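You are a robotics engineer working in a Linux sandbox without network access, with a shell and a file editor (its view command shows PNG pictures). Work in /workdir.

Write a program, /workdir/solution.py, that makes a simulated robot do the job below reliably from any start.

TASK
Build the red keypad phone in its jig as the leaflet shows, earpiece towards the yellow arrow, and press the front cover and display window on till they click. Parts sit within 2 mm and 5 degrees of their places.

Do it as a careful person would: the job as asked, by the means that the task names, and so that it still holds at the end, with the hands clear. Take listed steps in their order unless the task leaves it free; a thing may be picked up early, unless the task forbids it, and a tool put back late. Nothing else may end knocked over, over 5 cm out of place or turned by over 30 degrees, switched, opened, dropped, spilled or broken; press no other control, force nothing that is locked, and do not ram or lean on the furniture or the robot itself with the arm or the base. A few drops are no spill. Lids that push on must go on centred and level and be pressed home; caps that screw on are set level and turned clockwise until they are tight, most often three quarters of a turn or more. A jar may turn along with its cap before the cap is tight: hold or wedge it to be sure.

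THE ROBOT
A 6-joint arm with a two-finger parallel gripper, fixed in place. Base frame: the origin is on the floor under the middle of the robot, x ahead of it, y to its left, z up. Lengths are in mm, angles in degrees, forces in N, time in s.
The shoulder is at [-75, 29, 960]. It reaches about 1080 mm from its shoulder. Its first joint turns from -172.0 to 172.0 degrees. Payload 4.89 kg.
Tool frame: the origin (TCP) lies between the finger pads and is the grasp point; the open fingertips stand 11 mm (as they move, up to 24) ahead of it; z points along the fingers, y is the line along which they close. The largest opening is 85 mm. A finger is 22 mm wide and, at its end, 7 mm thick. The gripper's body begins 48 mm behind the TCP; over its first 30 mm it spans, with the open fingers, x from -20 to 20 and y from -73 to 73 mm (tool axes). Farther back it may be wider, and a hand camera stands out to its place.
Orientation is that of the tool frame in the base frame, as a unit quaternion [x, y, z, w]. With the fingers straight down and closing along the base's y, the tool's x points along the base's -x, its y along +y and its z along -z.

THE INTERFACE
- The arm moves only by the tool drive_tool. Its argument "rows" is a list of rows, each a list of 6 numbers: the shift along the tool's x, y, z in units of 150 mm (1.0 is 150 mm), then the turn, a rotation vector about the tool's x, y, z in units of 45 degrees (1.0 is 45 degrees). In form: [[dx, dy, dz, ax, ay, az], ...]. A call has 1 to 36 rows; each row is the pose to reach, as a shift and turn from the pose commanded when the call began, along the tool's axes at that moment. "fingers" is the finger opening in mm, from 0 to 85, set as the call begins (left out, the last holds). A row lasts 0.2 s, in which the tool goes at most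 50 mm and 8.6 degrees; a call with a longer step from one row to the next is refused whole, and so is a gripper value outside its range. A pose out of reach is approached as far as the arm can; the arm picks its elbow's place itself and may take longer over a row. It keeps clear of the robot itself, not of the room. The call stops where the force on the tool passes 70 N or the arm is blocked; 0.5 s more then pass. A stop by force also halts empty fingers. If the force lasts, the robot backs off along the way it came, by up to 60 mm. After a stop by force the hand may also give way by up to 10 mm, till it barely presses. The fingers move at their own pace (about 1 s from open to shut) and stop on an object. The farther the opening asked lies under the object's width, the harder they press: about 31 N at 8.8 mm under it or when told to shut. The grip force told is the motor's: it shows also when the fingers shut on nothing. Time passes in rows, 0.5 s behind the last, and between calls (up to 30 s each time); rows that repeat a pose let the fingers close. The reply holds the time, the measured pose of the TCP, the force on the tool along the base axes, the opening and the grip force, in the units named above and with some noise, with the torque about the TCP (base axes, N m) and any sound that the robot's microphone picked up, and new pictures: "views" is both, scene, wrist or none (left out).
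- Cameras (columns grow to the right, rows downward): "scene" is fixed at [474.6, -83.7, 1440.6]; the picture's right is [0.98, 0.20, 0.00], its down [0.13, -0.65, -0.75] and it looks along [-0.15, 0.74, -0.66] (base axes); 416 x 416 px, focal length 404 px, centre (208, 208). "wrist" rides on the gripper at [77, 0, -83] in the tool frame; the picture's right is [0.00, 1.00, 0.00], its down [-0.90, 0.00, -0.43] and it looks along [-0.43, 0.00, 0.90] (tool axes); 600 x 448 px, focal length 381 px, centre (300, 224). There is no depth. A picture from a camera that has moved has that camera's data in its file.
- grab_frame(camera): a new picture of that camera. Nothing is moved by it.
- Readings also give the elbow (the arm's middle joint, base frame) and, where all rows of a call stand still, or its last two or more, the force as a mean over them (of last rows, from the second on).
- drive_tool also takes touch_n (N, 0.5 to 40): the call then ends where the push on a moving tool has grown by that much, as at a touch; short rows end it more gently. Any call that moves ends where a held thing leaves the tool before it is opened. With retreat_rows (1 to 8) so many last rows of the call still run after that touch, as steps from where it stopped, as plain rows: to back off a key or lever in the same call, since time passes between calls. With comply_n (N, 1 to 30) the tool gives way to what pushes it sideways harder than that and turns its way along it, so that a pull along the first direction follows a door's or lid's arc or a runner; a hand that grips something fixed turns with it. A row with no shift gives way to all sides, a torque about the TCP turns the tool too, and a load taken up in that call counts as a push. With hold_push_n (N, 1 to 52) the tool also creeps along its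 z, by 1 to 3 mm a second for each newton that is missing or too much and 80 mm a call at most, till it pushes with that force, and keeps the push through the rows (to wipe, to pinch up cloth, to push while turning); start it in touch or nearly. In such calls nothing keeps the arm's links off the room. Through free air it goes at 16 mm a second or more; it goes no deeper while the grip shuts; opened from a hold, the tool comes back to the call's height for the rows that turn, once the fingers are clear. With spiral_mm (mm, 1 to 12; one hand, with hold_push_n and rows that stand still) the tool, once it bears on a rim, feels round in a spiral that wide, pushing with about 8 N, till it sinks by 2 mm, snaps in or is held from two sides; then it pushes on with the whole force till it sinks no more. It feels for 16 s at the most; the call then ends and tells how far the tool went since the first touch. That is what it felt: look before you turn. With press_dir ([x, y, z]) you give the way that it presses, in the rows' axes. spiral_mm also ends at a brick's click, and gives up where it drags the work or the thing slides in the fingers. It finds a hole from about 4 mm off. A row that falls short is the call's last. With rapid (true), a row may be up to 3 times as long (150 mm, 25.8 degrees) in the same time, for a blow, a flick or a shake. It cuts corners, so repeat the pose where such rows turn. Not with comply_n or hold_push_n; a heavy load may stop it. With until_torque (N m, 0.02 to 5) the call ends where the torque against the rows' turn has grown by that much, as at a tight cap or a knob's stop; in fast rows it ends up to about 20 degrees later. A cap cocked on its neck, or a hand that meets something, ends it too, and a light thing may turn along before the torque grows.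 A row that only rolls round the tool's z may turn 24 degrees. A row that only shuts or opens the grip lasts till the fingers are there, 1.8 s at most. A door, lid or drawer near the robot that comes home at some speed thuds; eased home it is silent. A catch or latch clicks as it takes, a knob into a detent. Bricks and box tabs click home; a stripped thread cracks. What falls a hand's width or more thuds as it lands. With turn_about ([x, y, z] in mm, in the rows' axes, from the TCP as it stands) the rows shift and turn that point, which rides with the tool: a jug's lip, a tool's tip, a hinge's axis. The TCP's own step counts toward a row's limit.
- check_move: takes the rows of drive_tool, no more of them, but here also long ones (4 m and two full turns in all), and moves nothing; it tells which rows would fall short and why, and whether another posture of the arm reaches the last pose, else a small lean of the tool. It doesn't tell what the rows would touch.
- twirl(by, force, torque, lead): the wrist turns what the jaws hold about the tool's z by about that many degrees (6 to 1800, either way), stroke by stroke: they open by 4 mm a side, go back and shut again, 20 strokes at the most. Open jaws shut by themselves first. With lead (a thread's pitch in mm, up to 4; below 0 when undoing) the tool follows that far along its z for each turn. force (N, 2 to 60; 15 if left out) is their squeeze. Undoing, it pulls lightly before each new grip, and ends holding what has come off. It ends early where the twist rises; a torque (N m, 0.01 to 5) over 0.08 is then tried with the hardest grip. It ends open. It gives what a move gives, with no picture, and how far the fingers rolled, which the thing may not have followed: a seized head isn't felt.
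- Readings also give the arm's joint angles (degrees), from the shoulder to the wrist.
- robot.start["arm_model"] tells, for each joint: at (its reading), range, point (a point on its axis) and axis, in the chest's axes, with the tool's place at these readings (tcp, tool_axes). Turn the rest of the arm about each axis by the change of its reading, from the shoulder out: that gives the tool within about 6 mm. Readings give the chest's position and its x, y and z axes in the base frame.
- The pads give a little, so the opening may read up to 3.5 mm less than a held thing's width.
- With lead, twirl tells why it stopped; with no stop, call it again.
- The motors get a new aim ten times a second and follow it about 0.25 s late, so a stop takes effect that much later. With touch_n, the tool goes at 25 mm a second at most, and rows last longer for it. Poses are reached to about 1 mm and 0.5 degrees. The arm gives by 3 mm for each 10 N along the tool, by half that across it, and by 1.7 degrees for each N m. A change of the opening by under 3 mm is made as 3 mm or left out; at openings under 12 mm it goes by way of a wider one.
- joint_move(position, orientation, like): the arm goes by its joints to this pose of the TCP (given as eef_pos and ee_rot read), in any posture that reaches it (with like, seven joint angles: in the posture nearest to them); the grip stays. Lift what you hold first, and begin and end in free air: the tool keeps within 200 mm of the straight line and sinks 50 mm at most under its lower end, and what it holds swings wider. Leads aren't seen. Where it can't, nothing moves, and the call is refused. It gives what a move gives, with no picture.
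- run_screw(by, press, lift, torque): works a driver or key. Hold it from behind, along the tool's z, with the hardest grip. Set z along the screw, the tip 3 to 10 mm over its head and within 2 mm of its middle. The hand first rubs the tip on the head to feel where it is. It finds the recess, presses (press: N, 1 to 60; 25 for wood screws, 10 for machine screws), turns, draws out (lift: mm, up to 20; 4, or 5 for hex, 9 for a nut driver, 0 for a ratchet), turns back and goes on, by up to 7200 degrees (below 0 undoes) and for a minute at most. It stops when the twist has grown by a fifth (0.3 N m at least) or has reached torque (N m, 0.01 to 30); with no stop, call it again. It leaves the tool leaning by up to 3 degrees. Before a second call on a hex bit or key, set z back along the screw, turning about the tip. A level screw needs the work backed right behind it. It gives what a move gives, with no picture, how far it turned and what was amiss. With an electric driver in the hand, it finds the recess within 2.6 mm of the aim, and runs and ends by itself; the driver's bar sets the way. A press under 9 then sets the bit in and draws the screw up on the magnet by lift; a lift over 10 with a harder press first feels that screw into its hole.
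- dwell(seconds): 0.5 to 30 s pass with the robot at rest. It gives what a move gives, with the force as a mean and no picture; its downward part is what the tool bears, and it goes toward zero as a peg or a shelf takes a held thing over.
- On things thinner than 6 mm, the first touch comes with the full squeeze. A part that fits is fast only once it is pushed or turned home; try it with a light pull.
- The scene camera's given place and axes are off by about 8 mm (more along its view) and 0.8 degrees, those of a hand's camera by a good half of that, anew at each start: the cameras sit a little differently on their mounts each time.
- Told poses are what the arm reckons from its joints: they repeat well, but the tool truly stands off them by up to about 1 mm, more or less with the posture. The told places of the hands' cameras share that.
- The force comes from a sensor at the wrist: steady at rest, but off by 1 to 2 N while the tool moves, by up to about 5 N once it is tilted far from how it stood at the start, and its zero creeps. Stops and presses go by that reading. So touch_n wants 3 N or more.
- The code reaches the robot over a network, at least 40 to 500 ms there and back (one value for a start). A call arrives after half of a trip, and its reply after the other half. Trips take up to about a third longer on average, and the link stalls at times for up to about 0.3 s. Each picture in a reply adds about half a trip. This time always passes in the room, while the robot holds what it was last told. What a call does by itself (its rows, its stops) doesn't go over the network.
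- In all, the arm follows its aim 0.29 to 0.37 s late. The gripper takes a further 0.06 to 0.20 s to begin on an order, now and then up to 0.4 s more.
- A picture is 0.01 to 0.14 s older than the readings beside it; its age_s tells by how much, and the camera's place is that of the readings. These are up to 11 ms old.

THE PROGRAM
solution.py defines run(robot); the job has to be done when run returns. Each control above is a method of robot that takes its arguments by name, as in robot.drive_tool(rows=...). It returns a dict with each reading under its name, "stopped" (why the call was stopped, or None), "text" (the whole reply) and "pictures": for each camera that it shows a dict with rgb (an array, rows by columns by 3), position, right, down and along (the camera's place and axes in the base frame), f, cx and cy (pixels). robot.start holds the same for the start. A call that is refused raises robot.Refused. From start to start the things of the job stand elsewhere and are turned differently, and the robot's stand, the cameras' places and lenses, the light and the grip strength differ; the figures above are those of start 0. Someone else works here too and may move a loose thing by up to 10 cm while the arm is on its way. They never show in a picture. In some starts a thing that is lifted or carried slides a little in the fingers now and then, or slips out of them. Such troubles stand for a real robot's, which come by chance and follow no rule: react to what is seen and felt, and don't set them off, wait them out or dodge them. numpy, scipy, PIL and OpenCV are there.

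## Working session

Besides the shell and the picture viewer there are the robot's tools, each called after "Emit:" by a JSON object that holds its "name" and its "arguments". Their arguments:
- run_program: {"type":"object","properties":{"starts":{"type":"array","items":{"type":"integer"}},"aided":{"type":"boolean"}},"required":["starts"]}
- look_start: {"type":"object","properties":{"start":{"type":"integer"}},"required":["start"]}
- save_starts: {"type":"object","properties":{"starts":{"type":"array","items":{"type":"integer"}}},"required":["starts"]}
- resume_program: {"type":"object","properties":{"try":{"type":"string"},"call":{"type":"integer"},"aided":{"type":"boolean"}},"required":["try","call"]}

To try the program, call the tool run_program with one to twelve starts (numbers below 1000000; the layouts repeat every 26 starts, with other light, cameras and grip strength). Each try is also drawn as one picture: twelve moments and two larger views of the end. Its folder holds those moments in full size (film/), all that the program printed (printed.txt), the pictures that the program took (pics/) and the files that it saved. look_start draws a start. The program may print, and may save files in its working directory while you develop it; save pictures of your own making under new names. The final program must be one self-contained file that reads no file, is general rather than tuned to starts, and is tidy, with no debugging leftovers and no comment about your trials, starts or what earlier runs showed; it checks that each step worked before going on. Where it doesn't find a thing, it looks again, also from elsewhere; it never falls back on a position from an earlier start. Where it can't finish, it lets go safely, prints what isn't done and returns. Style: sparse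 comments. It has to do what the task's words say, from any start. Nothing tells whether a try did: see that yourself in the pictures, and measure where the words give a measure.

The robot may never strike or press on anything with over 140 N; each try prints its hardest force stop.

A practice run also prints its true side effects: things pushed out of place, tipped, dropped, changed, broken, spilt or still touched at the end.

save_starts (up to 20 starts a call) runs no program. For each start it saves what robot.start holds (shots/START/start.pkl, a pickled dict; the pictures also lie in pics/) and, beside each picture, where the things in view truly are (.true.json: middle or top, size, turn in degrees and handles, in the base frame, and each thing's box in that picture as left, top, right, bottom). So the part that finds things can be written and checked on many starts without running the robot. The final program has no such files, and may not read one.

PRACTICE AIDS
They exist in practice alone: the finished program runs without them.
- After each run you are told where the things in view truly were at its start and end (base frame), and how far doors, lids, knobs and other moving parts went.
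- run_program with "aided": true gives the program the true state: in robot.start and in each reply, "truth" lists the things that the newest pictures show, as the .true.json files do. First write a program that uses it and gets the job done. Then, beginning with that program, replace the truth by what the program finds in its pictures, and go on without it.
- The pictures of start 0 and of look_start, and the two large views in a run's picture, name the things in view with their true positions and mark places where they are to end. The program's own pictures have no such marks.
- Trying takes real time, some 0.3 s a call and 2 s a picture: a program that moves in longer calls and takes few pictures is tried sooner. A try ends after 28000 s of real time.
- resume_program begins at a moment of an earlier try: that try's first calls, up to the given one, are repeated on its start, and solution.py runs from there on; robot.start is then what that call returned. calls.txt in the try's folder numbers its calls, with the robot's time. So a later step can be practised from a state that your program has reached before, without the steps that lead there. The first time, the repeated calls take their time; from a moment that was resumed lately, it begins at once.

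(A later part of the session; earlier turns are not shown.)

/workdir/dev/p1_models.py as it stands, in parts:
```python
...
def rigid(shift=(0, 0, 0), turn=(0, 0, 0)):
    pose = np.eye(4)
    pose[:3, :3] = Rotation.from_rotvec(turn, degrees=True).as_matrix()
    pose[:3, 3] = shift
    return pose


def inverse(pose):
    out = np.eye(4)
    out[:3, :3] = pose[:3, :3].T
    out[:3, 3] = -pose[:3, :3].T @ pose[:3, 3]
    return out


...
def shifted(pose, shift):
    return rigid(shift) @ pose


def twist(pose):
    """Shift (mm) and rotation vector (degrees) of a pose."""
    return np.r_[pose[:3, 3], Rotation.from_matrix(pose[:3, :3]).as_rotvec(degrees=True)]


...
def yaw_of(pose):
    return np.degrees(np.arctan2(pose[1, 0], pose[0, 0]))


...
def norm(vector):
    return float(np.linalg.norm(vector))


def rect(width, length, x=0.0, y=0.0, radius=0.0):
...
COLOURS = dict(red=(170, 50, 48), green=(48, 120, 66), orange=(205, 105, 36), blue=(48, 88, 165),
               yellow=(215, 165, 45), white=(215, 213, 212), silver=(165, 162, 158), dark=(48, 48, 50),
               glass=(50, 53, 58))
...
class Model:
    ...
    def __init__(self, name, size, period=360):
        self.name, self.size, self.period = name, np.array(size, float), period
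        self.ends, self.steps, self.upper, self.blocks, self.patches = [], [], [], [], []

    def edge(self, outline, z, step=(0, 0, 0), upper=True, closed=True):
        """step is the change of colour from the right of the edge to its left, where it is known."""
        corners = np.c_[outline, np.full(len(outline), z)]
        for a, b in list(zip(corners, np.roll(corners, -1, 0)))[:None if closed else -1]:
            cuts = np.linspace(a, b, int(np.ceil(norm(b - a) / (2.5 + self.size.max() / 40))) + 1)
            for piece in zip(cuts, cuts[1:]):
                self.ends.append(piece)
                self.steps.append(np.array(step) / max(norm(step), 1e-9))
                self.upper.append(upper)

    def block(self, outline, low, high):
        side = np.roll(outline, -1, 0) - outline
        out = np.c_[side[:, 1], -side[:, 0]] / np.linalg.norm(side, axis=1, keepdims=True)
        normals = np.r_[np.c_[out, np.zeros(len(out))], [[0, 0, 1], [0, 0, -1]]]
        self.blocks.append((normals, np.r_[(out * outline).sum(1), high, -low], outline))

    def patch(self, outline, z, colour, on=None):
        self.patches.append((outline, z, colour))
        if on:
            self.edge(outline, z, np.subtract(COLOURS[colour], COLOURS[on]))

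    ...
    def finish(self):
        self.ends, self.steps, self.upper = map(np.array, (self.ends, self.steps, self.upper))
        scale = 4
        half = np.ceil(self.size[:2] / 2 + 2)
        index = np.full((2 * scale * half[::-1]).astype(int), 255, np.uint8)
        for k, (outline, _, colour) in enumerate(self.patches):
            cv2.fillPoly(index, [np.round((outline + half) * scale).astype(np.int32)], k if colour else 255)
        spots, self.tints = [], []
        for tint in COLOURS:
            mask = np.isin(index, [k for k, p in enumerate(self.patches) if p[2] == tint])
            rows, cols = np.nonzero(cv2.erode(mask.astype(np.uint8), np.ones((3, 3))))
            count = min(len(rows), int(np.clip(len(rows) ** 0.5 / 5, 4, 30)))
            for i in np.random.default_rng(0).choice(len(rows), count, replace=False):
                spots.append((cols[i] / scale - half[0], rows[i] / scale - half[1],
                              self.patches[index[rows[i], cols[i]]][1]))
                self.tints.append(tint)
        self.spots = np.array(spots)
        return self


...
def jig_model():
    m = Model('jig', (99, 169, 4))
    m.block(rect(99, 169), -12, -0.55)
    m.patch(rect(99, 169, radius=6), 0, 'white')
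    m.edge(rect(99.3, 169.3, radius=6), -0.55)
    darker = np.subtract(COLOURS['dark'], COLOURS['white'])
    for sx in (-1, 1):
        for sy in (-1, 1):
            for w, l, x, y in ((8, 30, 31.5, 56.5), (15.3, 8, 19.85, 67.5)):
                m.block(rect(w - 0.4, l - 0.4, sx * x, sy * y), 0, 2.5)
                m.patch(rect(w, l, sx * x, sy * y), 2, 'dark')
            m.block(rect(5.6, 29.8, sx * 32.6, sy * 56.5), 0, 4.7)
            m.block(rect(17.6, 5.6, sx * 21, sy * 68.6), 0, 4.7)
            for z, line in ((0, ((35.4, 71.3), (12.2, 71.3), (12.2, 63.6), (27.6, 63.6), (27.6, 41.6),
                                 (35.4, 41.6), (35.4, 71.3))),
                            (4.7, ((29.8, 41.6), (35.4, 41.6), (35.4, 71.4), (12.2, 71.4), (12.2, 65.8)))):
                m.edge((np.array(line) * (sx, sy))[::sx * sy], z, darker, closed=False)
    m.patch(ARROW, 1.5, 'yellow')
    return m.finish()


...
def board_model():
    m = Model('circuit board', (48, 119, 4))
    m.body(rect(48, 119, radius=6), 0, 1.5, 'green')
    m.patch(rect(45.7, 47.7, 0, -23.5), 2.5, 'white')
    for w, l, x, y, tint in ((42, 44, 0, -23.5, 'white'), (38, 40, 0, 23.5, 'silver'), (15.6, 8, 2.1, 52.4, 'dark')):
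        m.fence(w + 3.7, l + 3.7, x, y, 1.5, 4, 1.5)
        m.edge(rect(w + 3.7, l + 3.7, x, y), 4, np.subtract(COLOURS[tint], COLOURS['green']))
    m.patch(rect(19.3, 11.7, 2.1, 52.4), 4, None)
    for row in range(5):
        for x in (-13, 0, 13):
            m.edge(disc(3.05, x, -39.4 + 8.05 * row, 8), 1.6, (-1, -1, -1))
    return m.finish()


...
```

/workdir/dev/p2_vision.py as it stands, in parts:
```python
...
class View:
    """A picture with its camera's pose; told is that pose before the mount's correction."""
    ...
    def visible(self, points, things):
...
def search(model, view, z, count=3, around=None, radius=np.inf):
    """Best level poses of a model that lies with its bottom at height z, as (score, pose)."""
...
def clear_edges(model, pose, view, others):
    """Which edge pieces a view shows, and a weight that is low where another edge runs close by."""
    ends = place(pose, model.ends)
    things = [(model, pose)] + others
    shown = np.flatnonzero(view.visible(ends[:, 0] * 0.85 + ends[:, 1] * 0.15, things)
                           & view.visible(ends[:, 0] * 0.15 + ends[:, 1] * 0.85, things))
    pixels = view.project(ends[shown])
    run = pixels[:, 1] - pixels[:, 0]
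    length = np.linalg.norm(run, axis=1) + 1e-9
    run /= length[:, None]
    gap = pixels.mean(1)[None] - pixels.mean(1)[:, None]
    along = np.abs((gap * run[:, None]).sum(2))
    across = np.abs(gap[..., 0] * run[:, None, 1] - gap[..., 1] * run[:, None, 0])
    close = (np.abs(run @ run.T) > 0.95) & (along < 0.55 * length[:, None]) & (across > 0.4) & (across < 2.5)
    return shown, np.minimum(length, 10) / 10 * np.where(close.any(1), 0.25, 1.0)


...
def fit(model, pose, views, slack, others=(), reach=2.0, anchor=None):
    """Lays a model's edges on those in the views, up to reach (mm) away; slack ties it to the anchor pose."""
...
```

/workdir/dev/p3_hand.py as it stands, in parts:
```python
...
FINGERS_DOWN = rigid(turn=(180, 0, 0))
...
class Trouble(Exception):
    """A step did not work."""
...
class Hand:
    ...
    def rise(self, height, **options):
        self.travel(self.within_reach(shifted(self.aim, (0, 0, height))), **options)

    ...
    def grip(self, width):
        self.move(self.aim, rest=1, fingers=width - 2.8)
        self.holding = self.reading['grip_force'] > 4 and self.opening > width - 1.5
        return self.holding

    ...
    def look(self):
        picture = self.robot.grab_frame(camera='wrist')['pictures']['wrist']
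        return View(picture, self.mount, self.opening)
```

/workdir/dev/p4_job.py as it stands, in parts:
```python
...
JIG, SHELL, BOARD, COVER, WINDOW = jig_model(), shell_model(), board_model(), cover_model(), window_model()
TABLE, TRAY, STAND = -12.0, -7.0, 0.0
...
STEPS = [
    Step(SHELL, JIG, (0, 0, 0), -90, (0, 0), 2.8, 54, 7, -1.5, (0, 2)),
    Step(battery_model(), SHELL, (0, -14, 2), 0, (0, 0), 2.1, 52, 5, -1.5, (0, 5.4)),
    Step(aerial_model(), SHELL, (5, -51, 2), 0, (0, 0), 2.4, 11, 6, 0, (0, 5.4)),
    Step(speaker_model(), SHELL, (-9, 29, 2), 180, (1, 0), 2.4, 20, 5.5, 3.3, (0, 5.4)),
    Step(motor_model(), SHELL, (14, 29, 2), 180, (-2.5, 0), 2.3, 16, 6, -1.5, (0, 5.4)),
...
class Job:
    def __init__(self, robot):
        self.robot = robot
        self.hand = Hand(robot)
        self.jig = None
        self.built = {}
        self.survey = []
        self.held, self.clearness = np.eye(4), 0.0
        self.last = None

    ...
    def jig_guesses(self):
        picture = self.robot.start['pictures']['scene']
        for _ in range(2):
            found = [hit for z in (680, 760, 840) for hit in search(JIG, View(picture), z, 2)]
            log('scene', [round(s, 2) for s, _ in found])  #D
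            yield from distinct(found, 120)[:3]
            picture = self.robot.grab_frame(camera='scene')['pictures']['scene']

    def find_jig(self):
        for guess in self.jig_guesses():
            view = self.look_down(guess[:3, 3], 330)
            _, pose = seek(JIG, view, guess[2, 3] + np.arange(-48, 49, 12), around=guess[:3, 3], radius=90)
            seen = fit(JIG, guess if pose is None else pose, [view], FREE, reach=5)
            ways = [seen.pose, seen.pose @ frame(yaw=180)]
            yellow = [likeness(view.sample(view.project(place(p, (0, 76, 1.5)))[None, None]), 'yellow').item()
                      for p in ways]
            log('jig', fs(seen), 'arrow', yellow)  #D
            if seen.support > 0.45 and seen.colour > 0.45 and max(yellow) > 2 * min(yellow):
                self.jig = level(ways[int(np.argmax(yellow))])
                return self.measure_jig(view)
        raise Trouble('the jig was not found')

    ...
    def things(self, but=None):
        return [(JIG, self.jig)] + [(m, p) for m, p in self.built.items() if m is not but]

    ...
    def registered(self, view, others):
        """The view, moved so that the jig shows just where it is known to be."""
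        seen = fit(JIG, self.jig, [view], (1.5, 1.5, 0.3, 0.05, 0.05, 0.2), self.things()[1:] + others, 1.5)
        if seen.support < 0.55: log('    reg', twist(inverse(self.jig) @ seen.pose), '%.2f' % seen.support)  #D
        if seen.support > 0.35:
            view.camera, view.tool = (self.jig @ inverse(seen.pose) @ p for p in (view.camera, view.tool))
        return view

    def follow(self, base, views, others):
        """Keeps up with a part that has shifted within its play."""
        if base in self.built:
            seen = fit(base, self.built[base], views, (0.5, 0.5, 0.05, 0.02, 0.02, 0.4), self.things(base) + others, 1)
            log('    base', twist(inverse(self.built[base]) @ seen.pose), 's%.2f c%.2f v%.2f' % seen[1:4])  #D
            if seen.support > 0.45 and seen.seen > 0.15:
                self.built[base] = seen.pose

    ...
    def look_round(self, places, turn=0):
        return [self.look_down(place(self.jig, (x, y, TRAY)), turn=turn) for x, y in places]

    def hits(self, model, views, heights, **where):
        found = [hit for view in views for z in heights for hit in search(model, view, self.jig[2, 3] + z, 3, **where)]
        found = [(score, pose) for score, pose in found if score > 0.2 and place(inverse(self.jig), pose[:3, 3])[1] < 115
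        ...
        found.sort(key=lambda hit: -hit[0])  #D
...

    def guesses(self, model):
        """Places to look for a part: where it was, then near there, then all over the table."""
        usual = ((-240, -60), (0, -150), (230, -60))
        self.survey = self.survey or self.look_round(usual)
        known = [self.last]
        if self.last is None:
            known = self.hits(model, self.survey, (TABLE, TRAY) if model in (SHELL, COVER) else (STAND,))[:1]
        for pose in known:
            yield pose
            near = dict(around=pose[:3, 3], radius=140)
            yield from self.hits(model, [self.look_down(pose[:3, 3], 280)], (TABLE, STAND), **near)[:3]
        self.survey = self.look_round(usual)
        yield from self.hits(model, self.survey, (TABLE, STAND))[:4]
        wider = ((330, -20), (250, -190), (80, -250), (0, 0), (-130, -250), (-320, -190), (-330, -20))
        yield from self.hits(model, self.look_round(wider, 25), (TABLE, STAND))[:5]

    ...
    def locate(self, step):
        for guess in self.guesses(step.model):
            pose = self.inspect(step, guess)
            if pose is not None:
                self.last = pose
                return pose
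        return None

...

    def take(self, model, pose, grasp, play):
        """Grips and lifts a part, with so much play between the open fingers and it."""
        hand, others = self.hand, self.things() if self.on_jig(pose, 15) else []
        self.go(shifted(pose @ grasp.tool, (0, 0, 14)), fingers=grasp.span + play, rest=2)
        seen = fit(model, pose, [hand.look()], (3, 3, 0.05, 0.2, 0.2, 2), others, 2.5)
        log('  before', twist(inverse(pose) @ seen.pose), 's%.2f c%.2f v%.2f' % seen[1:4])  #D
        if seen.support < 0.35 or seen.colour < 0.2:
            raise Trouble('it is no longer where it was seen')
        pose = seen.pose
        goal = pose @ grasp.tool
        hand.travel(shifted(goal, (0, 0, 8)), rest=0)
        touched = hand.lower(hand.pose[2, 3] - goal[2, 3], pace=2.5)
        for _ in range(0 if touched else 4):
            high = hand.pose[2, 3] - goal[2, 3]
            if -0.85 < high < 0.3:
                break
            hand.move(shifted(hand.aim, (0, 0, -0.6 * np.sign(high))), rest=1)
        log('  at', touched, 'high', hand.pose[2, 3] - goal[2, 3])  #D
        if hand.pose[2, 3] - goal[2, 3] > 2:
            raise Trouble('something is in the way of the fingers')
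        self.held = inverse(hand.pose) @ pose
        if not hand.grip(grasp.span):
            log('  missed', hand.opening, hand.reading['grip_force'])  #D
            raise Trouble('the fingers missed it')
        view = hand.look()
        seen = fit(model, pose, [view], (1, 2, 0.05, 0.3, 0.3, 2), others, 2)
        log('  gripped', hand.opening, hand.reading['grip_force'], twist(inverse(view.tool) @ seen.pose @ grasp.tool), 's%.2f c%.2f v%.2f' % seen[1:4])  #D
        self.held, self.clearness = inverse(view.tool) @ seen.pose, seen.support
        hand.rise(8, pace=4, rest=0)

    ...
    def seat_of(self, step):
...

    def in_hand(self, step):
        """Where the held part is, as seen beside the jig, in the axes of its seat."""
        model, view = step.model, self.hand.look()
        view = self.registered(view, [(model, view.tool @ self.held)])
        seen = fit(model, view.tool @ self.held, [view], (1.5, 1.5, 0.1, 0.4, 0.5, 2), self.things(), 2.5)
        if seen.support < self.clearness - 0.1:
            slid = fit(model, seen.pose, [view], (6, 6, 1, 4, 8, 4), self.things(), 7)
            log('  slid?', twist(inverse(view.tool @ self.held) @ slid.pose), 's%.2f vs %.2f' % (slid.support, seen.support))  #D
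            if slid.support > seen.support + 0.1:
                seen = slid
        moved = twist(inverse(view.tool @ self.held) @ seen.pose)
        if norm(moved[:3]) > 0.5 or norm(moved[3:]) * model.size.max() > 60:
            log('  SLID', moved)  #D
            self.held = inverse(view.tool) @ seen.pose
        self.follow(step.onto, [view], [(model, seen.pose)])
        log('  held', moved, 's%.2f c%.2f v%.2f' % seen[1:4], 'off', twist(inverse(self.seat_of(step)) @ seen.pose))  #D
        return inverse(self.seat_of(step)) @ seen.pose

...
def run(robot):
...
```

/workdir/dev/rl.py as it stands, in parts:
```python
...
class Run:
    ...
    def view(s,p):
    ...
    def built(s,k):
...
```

View /workdir/pics/m.png

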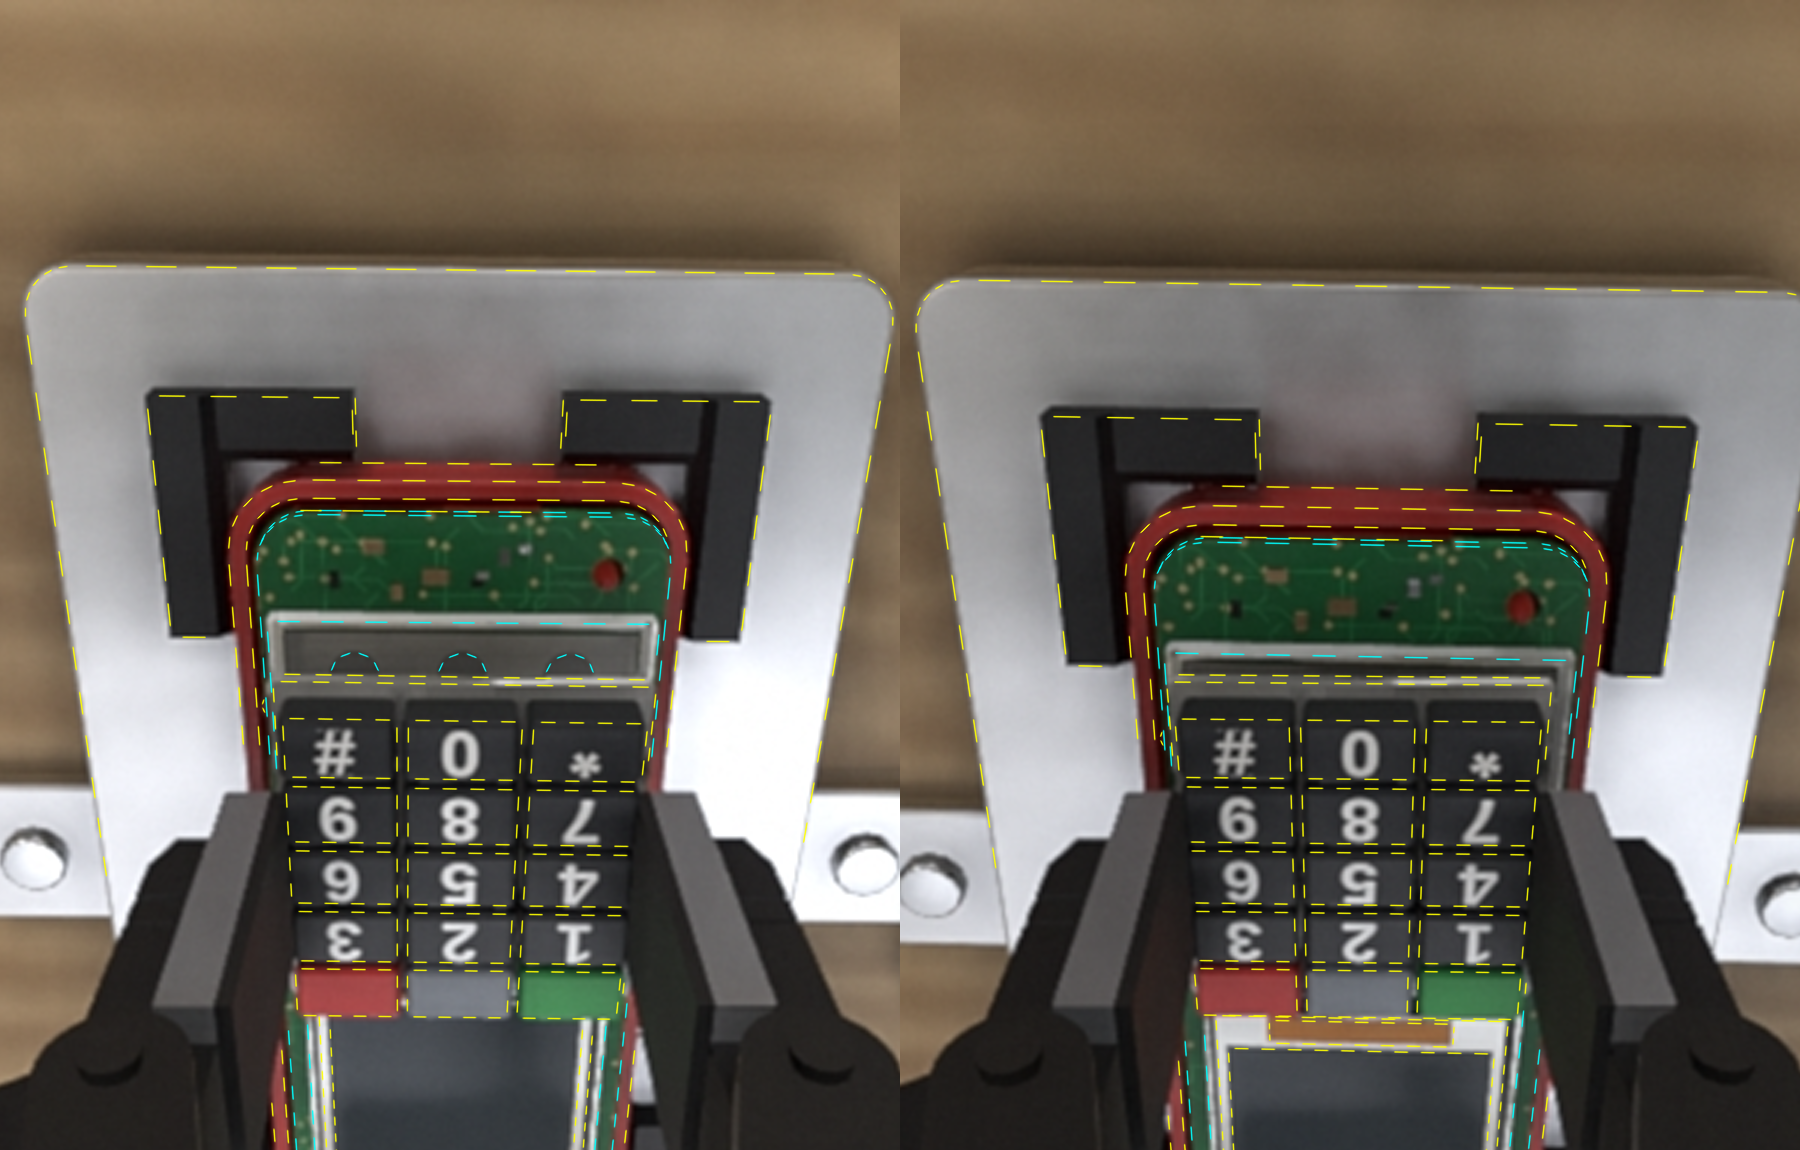

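```bash
cd /workdir && cat > dev/t6.py <<'E'
# in-hand consistency on recorded runs: python dev/t6.py step run...
exec(open('/workdir/dev/rl.py').read())
exec(open('/workdir/dev/p3_hand.py').read()+open('/workdir/dev/p4_job.py').read())
def log(*a): pass
k=int(sys.argv[1]);step=STEPS[k];m=step.model
nm={s.model.name:s.model for s in STEPS}
for name in sys.argv[2:]:
    r=Run(name);job=Job.__new__(Job);job.jig=r.jig
    job.built={nm[n]:p for n,p in r.st[k]['built'].items()}
    txt=open(r.d+'/printed.txt').read().split('== '+m.name+'\n')[1].split('==')[0]
    seat=job.seat_of(step);print(name)
    for l in txt.split('\n'):
        w=l.split()
        if len(w)>3 and w[2]=='held':
            p=int(w[1][1:]);off=np.array(l.split('off [')[1].strip(']').split(),float)
            v=r.view(p);pose=seat@rigid(off[:3],off[3:]);v0=v.camera
            v=job.registered(v,[(m,pose)])
            f=fit(m,pose,[v],(1.5,1.5,.02,.4,.5,2),job.things(),2.5)
            h=inverse(v.tool)@f.pose
            out='  p%d reg %s held(tool) %s s%.2f'%(p,(v.camera-v0)[:3,3],twist(FINGERS_DOWN@h)[[0,1,2]],f.support)+' ray %.2f yaw %.2f'%(h[0,3]+.72*h[2,3],yaw_of(FINGERS_DOWN@h))
            if step.onto is not JIG:
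                g=fit(step.onto,job.built[step.onto],[v],(0.5, 0.5, 0.05, 0.02, 0.02, 0.4),job.things(step.onto)+[(m,f.pose)],1)
                out+='  base %s s%.2f v%.2f'%(twist(inverse(job.built[step.onto])@g.pose)[[0,1,5]],g.support,g.seen)
            print(out)
        if len(w)>3 and w[2]=='CHECK':
            p=int(w[1][1:]);off=np.array(l.split('[')[1].strip(']').split(),float);pose=seat@rigid(off[:3],off[3:])
            vs=[job.registered(r.view(q),[(m,pose)]) for q in (p-1,p)]
            f=fit(m,pose,vs,(30,30,4,6,6,30),job.things(),2)
            out='  p%d CHECK %s s%.2f'%(p,twist(inverse(seat)@f.pose),f.support)
            if step.onto is not JIG:
                g=fit(step.onto,job.built[step.onto],vs,(0.5, 0.5, 0.05, 0.02, 0.02, 0.4),job.things(step.onto)+[(m,f.pose)],1)
                out+='  base %s s%.2f v%.2f'%(twist(inverse(job.built[step.onto])@g.pose)[[0,1,5]],g.support,g.seen)
            print(out)
E
python dev/t6.py 8 015_start1 015_start2 > /tmp/before.txt
python - <<'E'
s=open('/workdir/dev/p1_models.py').read()
s=s.replace("""        self.ends, self.steps, self.upper, self.blocks, self.patches = [], [], [], [], []

    def edge(self, outline, z, step=(0, 0, 0), upper=True, closed=True):
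""","""        self.ends, self.steps, self.upper, self.rims, self.blocks, self.patches = [], [], [], [], [], []

    def edge(self, outline, z, step=(0, 0, 0), upper=True, closed=True, rim=False):
""")
s=s.replace("""                self.upper.append(upper)

""","""                self.upper.append(upper)
                self.rims.append(rim)

    def wall(self, outline, low, high, step):
        \"\"\"A side coloured like its top: it shows its foot where it faces the camera, else its rim.\"\"\"
        self.edge(outline, low, step, upper=False)
        self.edge(outline, high, step, rim=True)

""")
s=s.replace("self.ends, self.steps, self.upper = map(np.array, (self.ends, self.steps, self.upper))","self.ends, self.steps, self.upper, self.rims = map(np.array, (self.ends, self.steps, self.upper, self.rims))")
s=s.replace("""                m.edge((np.array(line) * (sx, sy))[::sx * sy], z, darker, closed=False)""","""                m.edge((np.array(line) * (sx, sy))[::sx * sy], z, darker, closed=False, rim=z > 0)""")
s=s.replace("""        m.edge(rect(w + 3.7, l + 3.7, x, y), 4, np.subtract(COLOURS[tint], COLOURS['green']))""","""        m.wall(rect(w + 3.7, l + 3.7, x, y), 1.5, 4, np.subtract(COLOURS[tint], COLOURS['green']))""")
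a=s.index("    for row in range(5):\n        for x, top in"); b=s.index("    return m.finish()",a)
s=s[:a]+'''    m.edge(np.array([(-19.2, 13), (-19.2, -20.3), (19.2, -20.3), (19.2, 13)]), 1.8, (-1, -1, -1), False, False)
    for row in range(5):
        y = -16.7 + 8.35 * row
        for x, top in ((-13.2, 'green'), (0, None), (13.2, 'red')):
            key = rect(12, 7.15, x, y)
            m.patch(key, 7.2, top if row == 4 else 'dark')
            if row == 4:
                m.edge(key[:2], 7.2, closed=False)
            else:
                m.patch(rect(5, 7, x, y), 7.2, None)
            for side, inner in enumerate((row < 4, x > -1, row > 0, x < 1)):
                if inner:
                    m.edge(np.roll(key, -side, 0)[:2], 7.2, (1, 1, 1), closed=False)
'''+s[b:]
open('/workdir/dev/p1_models.py','w').write(s)
s=open('/workdir/dev/p2_vision.py').read()
s=s.replace("""    shown = np.flatnonzero(view.visible(ends[:, 0] * 0.85 + ends[:, 1] * 0.15, things)
""","""    faces = (np.cross(ends[:, 1] - ends[:, 0], pose[:3, 2]) * (view.camera[:3, 3] - ends[:, 0])).sum(1) > 0
    shown = np.flatnonzero(~(faces & model.rims) & view.visible(ends[:, 0] * 0.85 + ends[:, 1] * 0.15, things)
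""")
open('/workdir/dev/p2_vision.py','w').write(s)
E
python dev/t6.py 8 015_start1 015_start2 > /tmp/after.txt; cat /tmp/before.txt; echo; cat /tmp/after.txt
```

```text
015_start1
  p101 reg [0.11 0.28 0.02] held(tool) [  0.41  -0.55 -25.62] s0.55 ray 18.85 yaw 89.99  base [ 0.07 -0.35  0.05] s0.51 v0.38
  p102 reg [0.15 0.22 0.31] held(tool) [  0.44   0.11 -25.63] s0.54 ray 18.89 yaw 90.01  base [-0.02 -1.1   0.03] s0.66 v0.34
  p103 reg [0.08 0.19 0.07] held(tool) [  0.39   0.1  -25.69] s0.55 ray 18.88 yaw 90.09  base [ 0.05 -1.12 -0.01] s0.67 v0.34
  p104 reg [0.02 0.28 0.22] held(tool) [  0.39   0.09 -25.72] s0.53 ray 18.90 yaw 90.07  base [ 0.01 -1.12 -0.01] s0.66 v0.34
  p105 reg [0.05 0.24 0.12] held(tool) [  0.32   0.14 -25.76] s0.53 ray 18.86 yaw 89.97  base [-0.11  0.14  0.05] s0.48 v0.41
  p107 CHECK [-0.37 -1.59  1.38 -4.17 -0.19  0.14] s0.53  base [-0.2  -0.41  0.08] s0.57 v0.55
  p110 reg [ 0.2   0.2  -0.14] held(tool) [  0.07   0.18 -25.9 ] s0.52 ray 18.72 yaw 89.89  base [-0.18 -1.15 -0.05] s0.61 v0.35
  p111 reg [0.29 0.11 0.2 ] held(tool) [  0.09  -0.08 -25.92] s0.52 ray 18.75 yaw 90.08  base [-0.13 -1.23 -0.03] s0.67 v0.33
  p112 reg [ 0.17  0.27 -0.01] held(tool) [ -0.96  -0.4  -25.92] s0.52 ray 17.70 yaw 90.11  base [-0.14 -1.18 -0.02] s0.67 v0.34
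  p113 reg [0.15 0.21 0.12] held(tool) [  0.08  -0.02 -25.93] s0.52 ray 18.75 yaw 89.92  base [-0.12 -1.27 -0.02] s0.67 v0.33
  p114 reg [0.12 0.14 0.24] held(tool) [  0.1   -0.1  -25.93] s0.53 ray 18.77 yaw 90.08  base [-0.15 -1.24  0.  ] s0.67 v0.34
  p115 reg [ 0.13  0.29 -0.05] held(tool) [  0.13  -0.11 -25.95] s0.54 ray 18.81 yaw 90.28  base [-0.25 -1.51 -0.  ] s0.64 v0.32
  p116 reg [0.09 0.07 0.03] held(tool) [  0.1   -0.14 -25.95] s0.54 ray 18.78 yaw 89.94  base [-0.2  -1.49 -0.04] s0.66 v0.33
  p117 reg [0.21 0.31 0.01] held(tool) [  0.1    0.23 -26.01] s0.53 ray 18.82 yaw 90.13  base [-0.17 -1.83  0.  ] s0.65 v0.32
  p119 CHECK [ 0.13 -1.02  0.19 -0.84 -1.41 -0.17] s0.53  base [-0.28 -1.3   0.01] s0.57 v0.51
015_start2
  p129 reg [ 0.04 -0.03  0.2 ] held(tool) [ -0.68   0.1  -25.96] s0.59 ray 18.02 yaw 89.74  base [ 0.05 -0.81 -0.06] s0.55 v0.37
  p130 reg [-0.29  0.14  0.27] held(tool) [ -0.72   0.12 -26.02] s0.59 ray 18.01 yaw 89.81  base [ 0.09 -1.06 -0.04] s0.69 v0.25
  p131 reg [-0.02  0.16  0.28] held(tool) [ -0.73   0.11 -26.04] s0.59 ray 18.02 yaw 89.77  base [ 0.02 -0.93 -0.04] s0.68 v0.26
  p132 reg [-0.12  0.11  0.28] held(tool) [ -0.84   0.07 -26.07] s0.58 ray 17.93 yaw 89.93  base [ 0.09 -1.05 -0.1 ] s0.68 v0.25
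  p133 reg [-0.24  0.13  0.05] held(tool) [ -0.82   0.09 -26.09] s0.57 ray 17.96 yaw 89.85  base [-0.06  0.05  0.06] s0.60 v0.26
  p134 reg [-0.26  0.05  0.09] held(tool) [ -0.8   0.1 -26.1] s0.58 ray 17.99 yaw 89.78  base [-0.02 -1.01  0.04] s0.67 v0.25
  p135 reg [-0.03  0.22  0.16] held(tool) [ -0.78   0.09 -26.1 ] s0.59 ray 18.01 yaw 89.87  base [-0.01 -1.06  0.06] s0.67 v0.25
  p136 reg [-0.17 -0.07 -0.11] held(tool) [ -0.77   0.09 -26.09] s0.58 ray 18.01 yaw 89.85  base [-0.01 -1.   -0.02] s0.67 v0.24
  p137 reg [-0.21  0.    0.03] held(tool) [ -0.83   0.1  -26.06] s0.56 ray 17.93 yaw 89.82  base [ 0.13 -1.07 -0.06] s0.67 v0.23
  p139 CHECK [-0.28 -1.53  2.19 -1.82 -0.52  0.05] s0.60  base [ 0.04 -0.56  0.05] s0.63 v0.52
  p142 reg [-0.17  0.2   0.24] held(tool) [ -0.61   0.02 -25.44] s0.55 ray 17.71 yaw 90.30  base [-0.03 -0.84 -0.05] s0.58 v0.35
  p143 reg [-0.22  0.03  0.11] held(tool) [ -0.52  -0.44 -25.37] s0.56 ray 17.74 yaw 90.41  base [-0.04 -0.98 -0.08] s0.69 v0.25
  p144 reg [-0.18  0.13  0.32] held(tool) [ -0.55   0.04 -25.41] s0.56 ray 17.74 yaw 90.31  base [-0.05 -1.05 -0.09] s0.68 v0.24
  p145 reg [-0.1   0.18  0.26] held(tool) [ -0.54   0.13 -25.38] s0.55 ray 17.73 yaw 90.17  base [-0.03 -1.06 -0.1 ] s0.68 v0.25
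  p146 reg [-0.1   0.28  0.22] held(tool) [ -0.53  -0.26 -25.35] s0.54 ray 17.73 yaw 90.28  base [-0.08 -0.99 -0.06] s0.69 v0.25
  p147 reg [-0.02  0.31  0.24] held(tool) [ -0.51  -0.25 -25.35] s0.55 ray 17.74 yaw 90.29  base [-0.06 -1.   -0.09] s0.68 v0.25
  p148 reg [-0.21  0.18  0.45] held(tool) [ -0.37  -0.34 -25.21] s0.54 ray 17.78 yaw 90.17  base [-0.05 -0.17 -0.07] s0.62 v0.26
  p150 CHECK [-0.35 -0.61  0.3  -0.7   0.    0.06] s0.58  base [-0.14 -0.71  0.  ] s0.65 v0.52

015_start1
  p101 reg [0.1  0.3  0.02] held(tool) [  0.38   0.09 -25.63] s0.55 ray 18.83 yaw 90.04  base [ 0.06 -0.07  0.01] s0.63 v0.37
  p102 reg [0.14 0.24 0.31] held(tool) [  0.41   0.07 -25.62] s0.55 ray 18.86 yaw 90.15  base [ 0.   -0.01  0.06] s0.64 v0.34
  p103 reg [0.09 0.2  0.08] held(tool) [  0.35   0.07 -25.69] s0.55 ray 18.85 yaw 90.39  base [0.07 0.01 0.03] s0.65 v0.33
  p104 reg [0.04 0.29 0.22] held(tool) [  0.37  -0.43 -25.7 ] s0.55 ray 18.88 yaw 89.91  base [ 0.04 -0.01  0.04] s0.63 v0.33
  p105 reg [0.07 0.25 0.13] held(tool) [  0.3    0.08 -25.75] s0.53 ray 18.84 yaw 90.17  base [-0.12 -0.2   0.04] s0.59 v0.30
  p107 CHECK [-0.39 -1.6   1.36 -4.31  0.28  0.19] s0.60  base [-0.19 -0.14  0.09] s0.64 v0.40
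  p110 reg [ 0.18  0.22 -0.15] held(tool) [  0.05  -0.08 -25.89] s0.52 ray 18.69 yaw 90.17  base [-0.15 -0.2  -0.03] s0.62 v0.34
  p111 reg [0.29 0.12 0.21] held(tool) [  0.05  -0.1  -25.92] s0.53 ray 18.71 yaw 90.16  base [-0.11 -0.22  0.01] s0.64 v0.30
  p112 reg [ 0.18  0.29 -0.01] held(tool) [  0.06   0.01 -25.92] s0.51 ray 18.72 yaw 89.88  base [-0.14 -0.12  0.03] s0.64 v0.32
  p113 reg [0.14 0.24 0.12] held(tool) [  0.04  -0.08 -25.93] s0.53 ray 18.71 yaw 90.02  base [-0.11 -0.25  0.02] s0.64 v0.30
  p114 reg [0.12 0.16 0.24] held(tool) [  0.06  -0.16 -25.91] s0.53 ray 18.72 yaw 89.94  base [-0.17 -0.18  0.03] s0.63 v0.30
  p115 reg [ 0.14  0.31 -0.05] held(tool) [  0.11  -0.25 -25.95] s0.53 ray 18.79 yaw 89.86  base [-0.26 -0.53 -0.02] s0.67 v0.29
  p116 reg [0.1  0.09 0.04] held(tool) [  0.07  -0.16 -25.95] s0.53 ray 18.75 yaw 90.01  base [-0.19 -0.5  -0.06] s0.66 v0.29
  p117 reg [0.21 0.33 0.02] held(tool) [  0.08  -0.45 -26.  ] s0.53 ray 18.80 yaw 90.05  base [-0.17 -0.91  0.01] s0.68 v0.29
  p119 CHECK [ 0.14 -1.06  0.16 -0.98 -1.03 -0.16] s0.58  base [-0.28 -0.79  0.04] s0.62 v0.37
015_start2
  p129 reg [ 0.04 -0.    0.22] held(tool) [ -0.7    0.09 -25.97] s0.55 ray 18.00 yaw 89.75  base [0.06 0.14 0.  ] s0.64 v0.33
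  p130 reg [-0.29  0.16  0.28] held(tool) [ -0.74   0.1  -26.02] s0.56 ray 18.00 yaw 89.79  base [ 0.09  0.13 -0.05] s0.69 v0.21
  p131 reg [-0.    0.19  0.31] held(tool) [ -0.79  -0.54 -26.04] s0.55 ray 17.97 yaw 89.89  base [ 0.03  0.25 -0.02] s0.69 v0.24
  p132 reg [-0.12  0.13  0.28] held(tool) [ -0.85   0.06 -26.07] s0.54 ray 17.91 yaw 89.93  base [ 0.1   0.13 -0.1 ] s0.68 v0.21
  p133 reg [-0.22  0.13  0.06] held(tool) [ -0.86   0.08 -26.09] s0.54 ray 17.93 yaw 89.88  base [-0.06  0.13  0.07] s0.70 v0.20
  p134 reg [-0.27  0.07  0.1 ] held(tool) [ -0.84  -0.48 -26.09] s0.56 ray 17.94 yaw 89.87  base [-0.02  0.19  0.02] s0.68 v0.21
  p135 reg [-0.03  0.24  0.17] held(tool) [ -0.81   0.07 -26.1 ] s0.55 ray 17.98 yaw 89.85  base [-0.02  0.15  0.05] s0.68 v0.21
  p136 reg [-0.16 -0.06 -0.1 ] held(tool) [ -0.8    0.07 -26.09] s0.56 ray 17.99 yaw 89.87  base [ 0.01  0.15 -0.  ] s0.67 v0.22
  p137 reg [-0.2   0.    0.04] held(tool) [ -0.87   0.1  -26.06] s0.52 ray 17.89 yaw 89.82  base [ 0.14  0.16 -0.02] s0.68 v0.20
  p139 CHECK [-0.34 -1.45  2.08 -1.96 -0.06  0.1 ] s0.62  base [0.03 0.15 0.06] s0.69 v0.40
  p142 reg [-0.17  0.21  0.26] held(tool) [ -0.65  -0.02 -25.46] s0.54 ray 17.68 yaw 90.25  base [-0.08  0.25 -0.09] s0.66 v0.34
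  p143 reg [-0.22  0.05  0.12] held(tool) [ -0.57  -0.01 -25.38] s0.54 ray 17.71 yaw 90.28  base [-0.06  0.21 -0.12] s0.73 v0.22
  p144 reg [-0.18  0.14  0.33] held(tool) [ -0.57   0.05 -25.41] s0.53 ray 17.72 yaw 90.13  base [-0.07  0.21 -0.11] s0.71 v0.21
  p145 reg [-0.09  0.19  0.27] held(tool) [ -0.57   0.02 -25.38] s0.53 ray 17.71 yaw 90.31  base [-0.06  0.19 -0.12] s0.71 v0.21
  p146 reg [-0.09  0.28  0.22] held(tool) [ -0.54  -0.05 -25.35] s0.52 ray 17.71 yaw 90.18  base [-0.08  0.23 -0.07] s0.72 v0.21
  p147 reg [-0.01  0.3   0.24] held(tool) [ -0.52  -0.07 -25.34] s0.52 ray 17.73 yaw 90.16  base [-0.07  0.22 -0.1 ] s0.72 v0.21
  p148 reg [-0.2   0.19  0.47] held(tool) [ -0.41   0.09 -25.22] s0.49 ray 17.75 yaw 90.33  base [-0.07 -0.04 -0.06] s0.71 v0.20
  p150 CHECK [-0.31 -0.58  0.24 -0.92 -0.18 -0.02] s0.62  base [-0.16 -0.04  0.02] s0.71 v0.40
```

```bash
cd /workdir && python - <<'E'
s=open('/workdir/dev/p1_models.py').read()
a=s.index("    for row in range(5):\n        y = -16.7"); b=s.index("    return m.finish()",a)
s=s[:a]+'''    for x, tint, step in ((-13.2, 'green', (-1, 2, -1)), (0, None, (0, 0, 0)), (13.2, 'red', (2, -1, -1))):
        key = rect(12, 7.15, x, 16.7)
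        m.patch(key, 7.2, tint)
        m.edge(key, 7.2, step)
        for row in range(4):
            key = rect(12, 7.15, x, -16.7 + 8.35 * row)
            m.patch(key, 7.2, 'dark')
            m.patch(rect(5, 7, *key.mean(0)), 7.2, None)
            m.edge(key[:2], 7.2, (1, 1, 1), closed=False)
            if row:
                m.edge(key[2:], 7.2, (1, 1, 1), closed=False)
'''+s[b:]
open('/workdir/dev/p1_models.py','w').write(s)
E
python dev/t6.py 8 015_start1 015_start2 015_start10 | cut -c1-100
```

```text
015_start1
  p101 reg [0.1  0.3  0.02] held(tool) [  0.39  -0.05 -25.63] s0.57 ray 18.84 yaw 90.13  base [ 0.07
  p102 reg [0.14 0.24 0.31] held(tool) [  0.45  -0.07 -25.61] s0.57 ray 18.89 yaw 90.12  base [ 0.  
  p103 reg [0.09 0.2  0.08] held(tool) [  0.38   0.09 -25.69] s0.57 ray 18.87 yaw 90.46  base [0.07 
  p104 reg [0.04 0.29 0.22] held(tool) [  0.34  -0.32 -25.71] s0.56 ray 18.85 yaw 89.57  base [ 0.04
  p105 reg [0.07 0.25 0.13] held(tool) [  0.28  -0.14 -25.75] s0.57 ray 18.82 yaw 90.26  base [-0.12
  p107 CHECK [ 1.82  0.14 -2.19 -1.75  1.17  0.6 ] s0.51  base [-0.19 -0.14  0.09] s0.64 v0.40
  p110 reg [ 0.18  0.22 -0.15] held(tool) [  0.05  -0.04 -25.89] s0.54 ray 18.69 yaw 90.04  base [-0
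  p111 reg [0.29 0.12 0.21] held(tool) [  0.1   -0.07 -25.92] s0.53 ray 18.76 yaw 90.15  base [-0.11
  p112 reg [ 0.18  0.29 -0.01] held(tool) [  0.04   0.04 -25.92] s0.52 ray 18.71 yaw 90.00  base [-0
  p113 reg [0.14 0.24 0.12] held(tool) [  0.08  -0.08 -25.93] s0.53 ray 18.75 yaw 90.07  base [-0.11
  p114 reg [0.12 0.16 0.24] held(tool) [  0.12   0.21 -25.91] s0.54 ray 18.78 yaw 90.78  base [-0.17
  p115 reg [ 0.14  0.31 -0.05] held(tool) [  0.1    0.03 -25.95] s0.55 ray 18.79 yaw 90.55  base [-0
  p116 reg [0.1  0.09 0.04] held(tool) [  0.11  -0.09 -25.94] s0.54 ray 18.79 yaw 90.09  base [-0.19
  p117 reg [0.21 0.33 0.02] held(tool) [  0.04  -0.3  -26.01] s0.55 ray 18.77 yaw 89.54  base [-0.17
  p119 CHECK [ 0.17 -1.07  0.07 -1.27 -0.7  -0.  ] s0.53  base [-0.28 -0.79  0.04] s0.62 v0.37
015_start2
  p129 reg [ 0.04 -0.    0.22] held(tool) [ -0.71  -0.26 -25.96] s0.55 ray 17.99 yaw 89.65  base [0.
  p130 reg [-0.29  0.16  0.28] held(tool) [ -0.71  -0.03 -26.01] s0.56 ray 18.02 yaw 90.03  base [ 0
  p131 reg [-0.    0.19  0.31] held(tool) [ -0.76  -0.51 -26.05] s0.56 ray 18.00 yaw 89.50  base [ 0
  p132 reg [-0.12  0.13  0.28] held(tool) [ -0.76  -0.24 -26.05] s0.56 ray 18.00 yaw 89.64  base [ 0
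  p133 reg [-0.22  0.13  0.06] held(tool) [ -0.81  -0.1  -26.08] s0.54 ray 17.97 yaw 89.99  base [-0
  p134 reg [-0.27  0.07  0.1 ] held(tool) [ -0.86  -0.28 -26.1 ] s0.56 ray 17.94 yaw 89.52  base [-0
  p135 reg [-0.03  0.24  0.17] held(tool) [ -0.79  -0.28 -26.09] s0.56 ray 17.99 yaw 89.88  base [-0
  p136 reg [-0.16 -0.06 -0.1 ] held(tool) [ -0.78  -0.22 -26.09] s0.55 ray 18.00 yaw 89.78  base [ 0
  p137 reg [-0.2   0.    0.04] held(tool) [ -0.79  -0.04 -26.05] s0.53 ray 17.97 yaw 89.91  base [ 0
  p139 CHECK [-0.31 -1.46  2.01 -2.11  0.21  0.3 ] s0.59  base [0.03 0.15 0.05] s0.68 v0.40
  p142 reg [-0.17  0.21  0.26] held(tool) [ -0.63  -0.05 -25.46] s0.55 ray 17.70 yaw 90.32  base [-0
  p143 reg [-0.22  0.05  0.12] held(tool) [ -0.54  -0.04 -25.38] s0.54 ray 17.74 yaw 90.21  base [-0
  p144 reg [-0.18  0.14  0.33] held(tool) [ -0.53   0.03 -25.4 ] s0.55 ray 17.76 yaw 90.28  base [-0
  p145 reg [-0.09  0.19  0.27] held(tool) [ -0.53   0.01 -25.38] s0.53 ray 17.74 yaw 90.38  base [-0
  p146 reg [-0.09  0.28  0.22] held(tool) [ -0.48  -0.06 -25.35] s0.53 ray 17.77 yaw 90.12  base [-0
  p147 reg [-0.01  0.3   0.24] held(tool) [ -0.47  -0.08 -25.34] s0.54 ray 17.77 yaw 90.08  base [-0
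  p148 reg [-0.2   0.19  0.47] held(tool) [ -0.35  -0.19 -25.22] s0.50 ray 17.80 yaw 89.73  base [-0
  p150 CHECK [ 1.7   0.44 -1.65  0.18  0.5   0.33] s0.52  base [-0.16 -0.04  0.02] s0.71 v0.40
015_start10
  p96 reg [-0.08  0.19  0.27] held(tool) [  0.41   0.12 -26.07] s0.56 ray 19.18 yaw 90.19  base [-0.
  p97 reg [-0.18 -0.12  0.06] held(tool) [  0.42   0.22 -26.11] s0.55 ray 19.22 yaw 90.56  base [ 0.
  p98 reg [0.02 0.09 0.34] held(tool) [  0.32   0.06 -26.17] s0.54 ray 19.16 yaw 90.21  base [0.02 0
  p99 reg [0.08 0.23 0.3 ] held(tool) [  0.49   0.23 -26.04] s0.49 ray 19.23 yaw 90.34  base [0.04 0
  p100 reg [0.13 0.18 0.2 ] held(tool) [  0.34   0.07 -26.17] s0.54 ray 19.19 yaw 90.01  base [-0.04
  p101 reg [0.05 0.11 0.15] held(tool) [  0.43   0.22 -26.13] s0.53 ray 19.25 yaw 90.33  base [-0.03
  p102 reg [-0.    0.17  0.26] held(tool) [  0.39   0.06 -26.06] s0.50 ray 19.15 yaw 89.78  base [-0
  p104 CHECK [ 0.21 -1.18  1.35 -3.74 -0.61 -0.24] s0.53  base [-0.16 -0.26  0.18] s0.64 v0.40
  p107 reg [-0.09  0.    0.41] held(tool) [  0.18   0.16 -25.38] s0.52 ray 18.45 yaw 89.91  base [-0
  p108 reg [0.03 0.01 0.19] held(tool) [  0.22  -0.19 -25.38] s0.53 ray 18.50 yaw 89.93  base [-0.14
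  p109 reg [0.09 0.08 0.1 ] held(tool) [  0.18   0.07 -25.42] s0.51 ray 18.48 yaw 90.13  base [-0.09
  p110 reg [-0.06 -0.08  0.37] held(tool) [  0.12   0.14 -25.43] s0.51 ray 18.43 yaw 90.31  base [-0
  p112 CHECK [ 0.32 -0.9   1.68 -1.47 -1.15  0.08] s0.51  base [-0.18 -0.4   0.12] s0.64 v0.40
  p115 reg [0.13 0.07 0.18] held(tool) [  0.03   0.21 -25.2 ] s0.55 ray 18.18 yaw 89.61  base [-0.07
  p116 reg [0.11 0.3  0.36] held(tool) [  0.06   0.09 -25.23] s0.55 ray 18.23 yaw 89.41  base [-0.11
  p117 reg [0.11 0.27 0.36] held(tool) [  0.06   0.05 -25.23] s0.55 ray 18.23 yaw 89.53  base [-0.1 
  p118 reg [-0.06  0.27  0.29] held(tool) [  0.09   0.22 -25.2 ] s0.56 ray 18.24 yaw 89.75  base [-0
  p119 reg [0.18 0.03 0.27] held(tool) [  0.01   0.44 -25.22] s0.52 ray 18.17 yaw 90.70  base [-0.04
  p120 reg [ 0.07 -0.04  0.12] held(tool) [  0.11   0.28 -25.18] s0.56 ray 18.24 yaw 90.09  base [-0
  p121 reg [ 0.08 -0.01  0.29] held(tool) [  0.12   0.37 -25.16] s0.55 ray 18.24 yaw 90.30  base [-0
  p122 reg [0.01 0.02 0.49] held(tool) [  0.09   0.56 -25.2 ] s0.50 ray 18.23 yaw 91.18  base [ 0.1 
  p123 reg [0.07 0.01 0.18] held(tool) [  0.08   0.32 -25.24] s0.57 ray 18.25 yaw 90.48  base [ 0.04
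  p124 reg [0.14 0.29 0.27] held(tool) [  0.08   0.39 -25.25] s0.56 ray 18.26 yaw 90.34  base [ 0.12
  p125 reg [0.06 0.19 0.24] held(tool) [  0.05   0.47 -25.3 ] s0.57 ray 18.26 yaw 90.56  base [ 0.12
  p126 reg [ 0.07 -0.1   0.14] held(tool) [  0.05   0.21 -25.14] s0.46 ray 18.15 yaw 90.05  base [ 0
  p128 CHECK [ 0.58 -1.7   0.35 -1.47 -0.06 -0.53] s0.52  base [ 0.43 -1.14 -0.4 ] s0.67 v0.38
```

```bash
cd /workdir && python - <<'E'
s=open('/workdir/dev/p1_models.py').read()
a=s.index("    for x, tint, step in ((-13.2"); b=s.index("    return m.finish()",a)
s=s[:a]+'''    for row in range(5):
        for x, top in ((-13.2, 'green'), (0, None), (13.2, 'red')):
            key = rect(12, 7.15, x, -16.7 + 8.35 * row)
            m.patch(key, 7.2, top if row == 4 else 'dark')
            if row == 4:
                m.edge(key[:2], 7.2, closed=False)
            else:
                m.patch(rect(5, 7, *key.mean(0)), 7.2, None)
            for side in np.flatnonzero((row < 4, x >= 0, row > 0, x <= 0)):
                m.edge(np.roll(key, -side, 0)[:2], 7.2, (1, 1, 1), closed=False)
'''+s[b:]
open('/workdir/dev/p1_models.py','w').write(s)

s=open('/workdir/dev/p4_job.py').read()
a=s.index("        self.held = inverse(hand.pose) @ pose\n"); b=s.index("        hand.rise(8, pace=4")
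s=s[:a]+'''        x, _, z, _, pitch, _ = twist(inverse(hand.pose) @ pose @ grasp.tool)
        self.held = rigid((x, 0, z), (0, pitch, 0)) @ inverse(grasp.tool)
        if not hand.grip(grasp.span):
            log('  missed', hand.opening, hand.reading['grip_force'])  #D
            raise Trouble('the fingers missed it')
        view = hand.look()
        self.held = shifted(self.held, (0, 0, (inverse(view.tool) @ pose)[2, 3] - self.held[2, 3]))
        seen = self.fit_held(model, view, others, (2, 0.12, 0.05), (0.2, 0.4, 0.3), 2.5)
        log('  gripped', hand.opening, hand.reading['grip_force'], twist(inverse(view.tool) @ seen.pose @ grasp.tool), 's%.2f c%.2f v%.2f' % seen[1:4])  #D
        self.held, self.clearness = inverse(view.tool) @ seen.pose, seen.support
'''+s[b:]
s=s.replace('''    def take(self, model''','''    def fit_held(self, model, view, others, shift, turn, reach):
        """Fits the held part, with its slack given along and about the tool's axes."""
        axes = np.abs(self.held[:3, :3].T)
        return fit(model, view.tool @ self.held, [view], np.r_[axes @ shift, axes @ turn], others, reach)

    def take(self, model''')
a=s.index("        seen = fit(model, view.tool @ self.held, [view], (1.5, 1.5"); b=s.index("        self.follow(step.onto, [view]")
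s=s[:a]+'''        seen = self.fit_held(model, view, self.things(), (1.5, 0.1, 0.05), (0.2, 0.4, 0.3), 2.5)
        moved = twist(inverse(view.tool @ self.held) @ seen.pose)  #D
        if norm((seen.pose - view.tool @ self.held)[:3, 3]) > 0.5 or seen.support < self.clearness - 0.1:
            slid = self.fit_held(model, view, self.things(), (0.6, 0.15, 4), (0.3, 4, 0.5), 8)
            log('  slid?', moved, twist(inverse(view.tool @ self.held) @ slid.pose), 's%.2f vs %.2f' % (slid.support, seen.support))  #D
            seen = slid if slid.support > seen.support - 0.03 else seen
            self.held, self.clearness = inverse(view.tool) @ seen.pose, seen.support
'''+s[b:]
s=s.replace("""            found = [hit for z in (680, 760, 840) for hit in search(JIG, View(picture), z, 2)]
""","""            found = [(score, pose) for z in range(680, 841, 40) for score, pose in search(JIG, View(picture), z, 2)
                     if norm(pose[:2, 3] - self.hand.base[:2]) < 1100]
""")
s=s.replace("""guess[2, 3] + np.arange(-48, 49, 12), around=guess[:3, 3], radius=90)""","""guess[2, 3] + np.arange(-96, 97, 12), around=guess[:3, 3], radius=150)""")
s=s.replace("""        if self.last is None:
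            known = self.hits(model, self.survey, (TABLE, TRAY) if model in (SHELL, COVER) else (STAND,))[:1]
""","""        if self.last is None:
            known = self.hits(model, self.survey, (TABLE, TRAY) if model in (SHELL, COVER) else (STAND,))
            known = [pose for pose in known if all(norm(pose[:2, 3] - p[:2, 3]) > 15 for p in self.cleared)][:1]
""")
s=s.replace("""        self.survey = []
""","""        self.survey, self.cleared = [], []
""",1)
s=s.replace("""            if pose is not None:
                self.last = pose
""","""            self.cleared.append(guess)
            if pose is not None:
                self.last = pose
""")
s=s.replace("        self.survey = self.look_round(usual)\n","        self.survey, self.cleared = self.look_round(usual), []\n")
open('/workdir/dev/p4_job.py','w').write(s)
E
sed -n '/def guesses/,/def best_fit/p;/def locate/,/# ---- taking/p' dev/p4_job.py
```

```text
    def guesses(self, model):
        """Places to look for a part: where it was, then near there, then all over the table."""
        usual = ((-240, -60), (0, -150), (230, -60))
        self.survey = self.survey or self.look_round(usual)
        known = [self.last]
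        if self.last is None:
            known = self.hits(model, self.survey, (TABLE, TRAY) if model in (SHELL, COVER) else (STAND,))
            known = [pose for pose in known if all(norm(pose[:2, 3] - p[:2, 3]) > 15 for p in self.cleared)][:1]
        for pose in known:
            yield pose
            near = dict(around=pose[:3, 3], radius=140)
            yield from self.hits(model, [self.look_down(pose[:3, 3], 280)], (TABLE, STAND), **near)[:3]
        self.survey, self.cleared = self.look_round(usual), []
        yield from self.hits(model, self.survey, (TABLE, STAND))[:4]
        wider = ((330, -20), (250, -190), (80, -250), (0, 0), (-130, -250), (-320, -190), (-330, -20))
        yield from self.hits(model, self.look_round(wider, 25), (TABLE, STAND))[:5]

    def best_fit(self, model, guess, views, others):
    def locate(self, step):
        for guess in self.guesses(step.model):
            pose = self.inspect(step, guess)
            self.cleared.append(guess)
            if pose is not None:
                self.last = pose
                return pose
        return None

    # ---- taking
```

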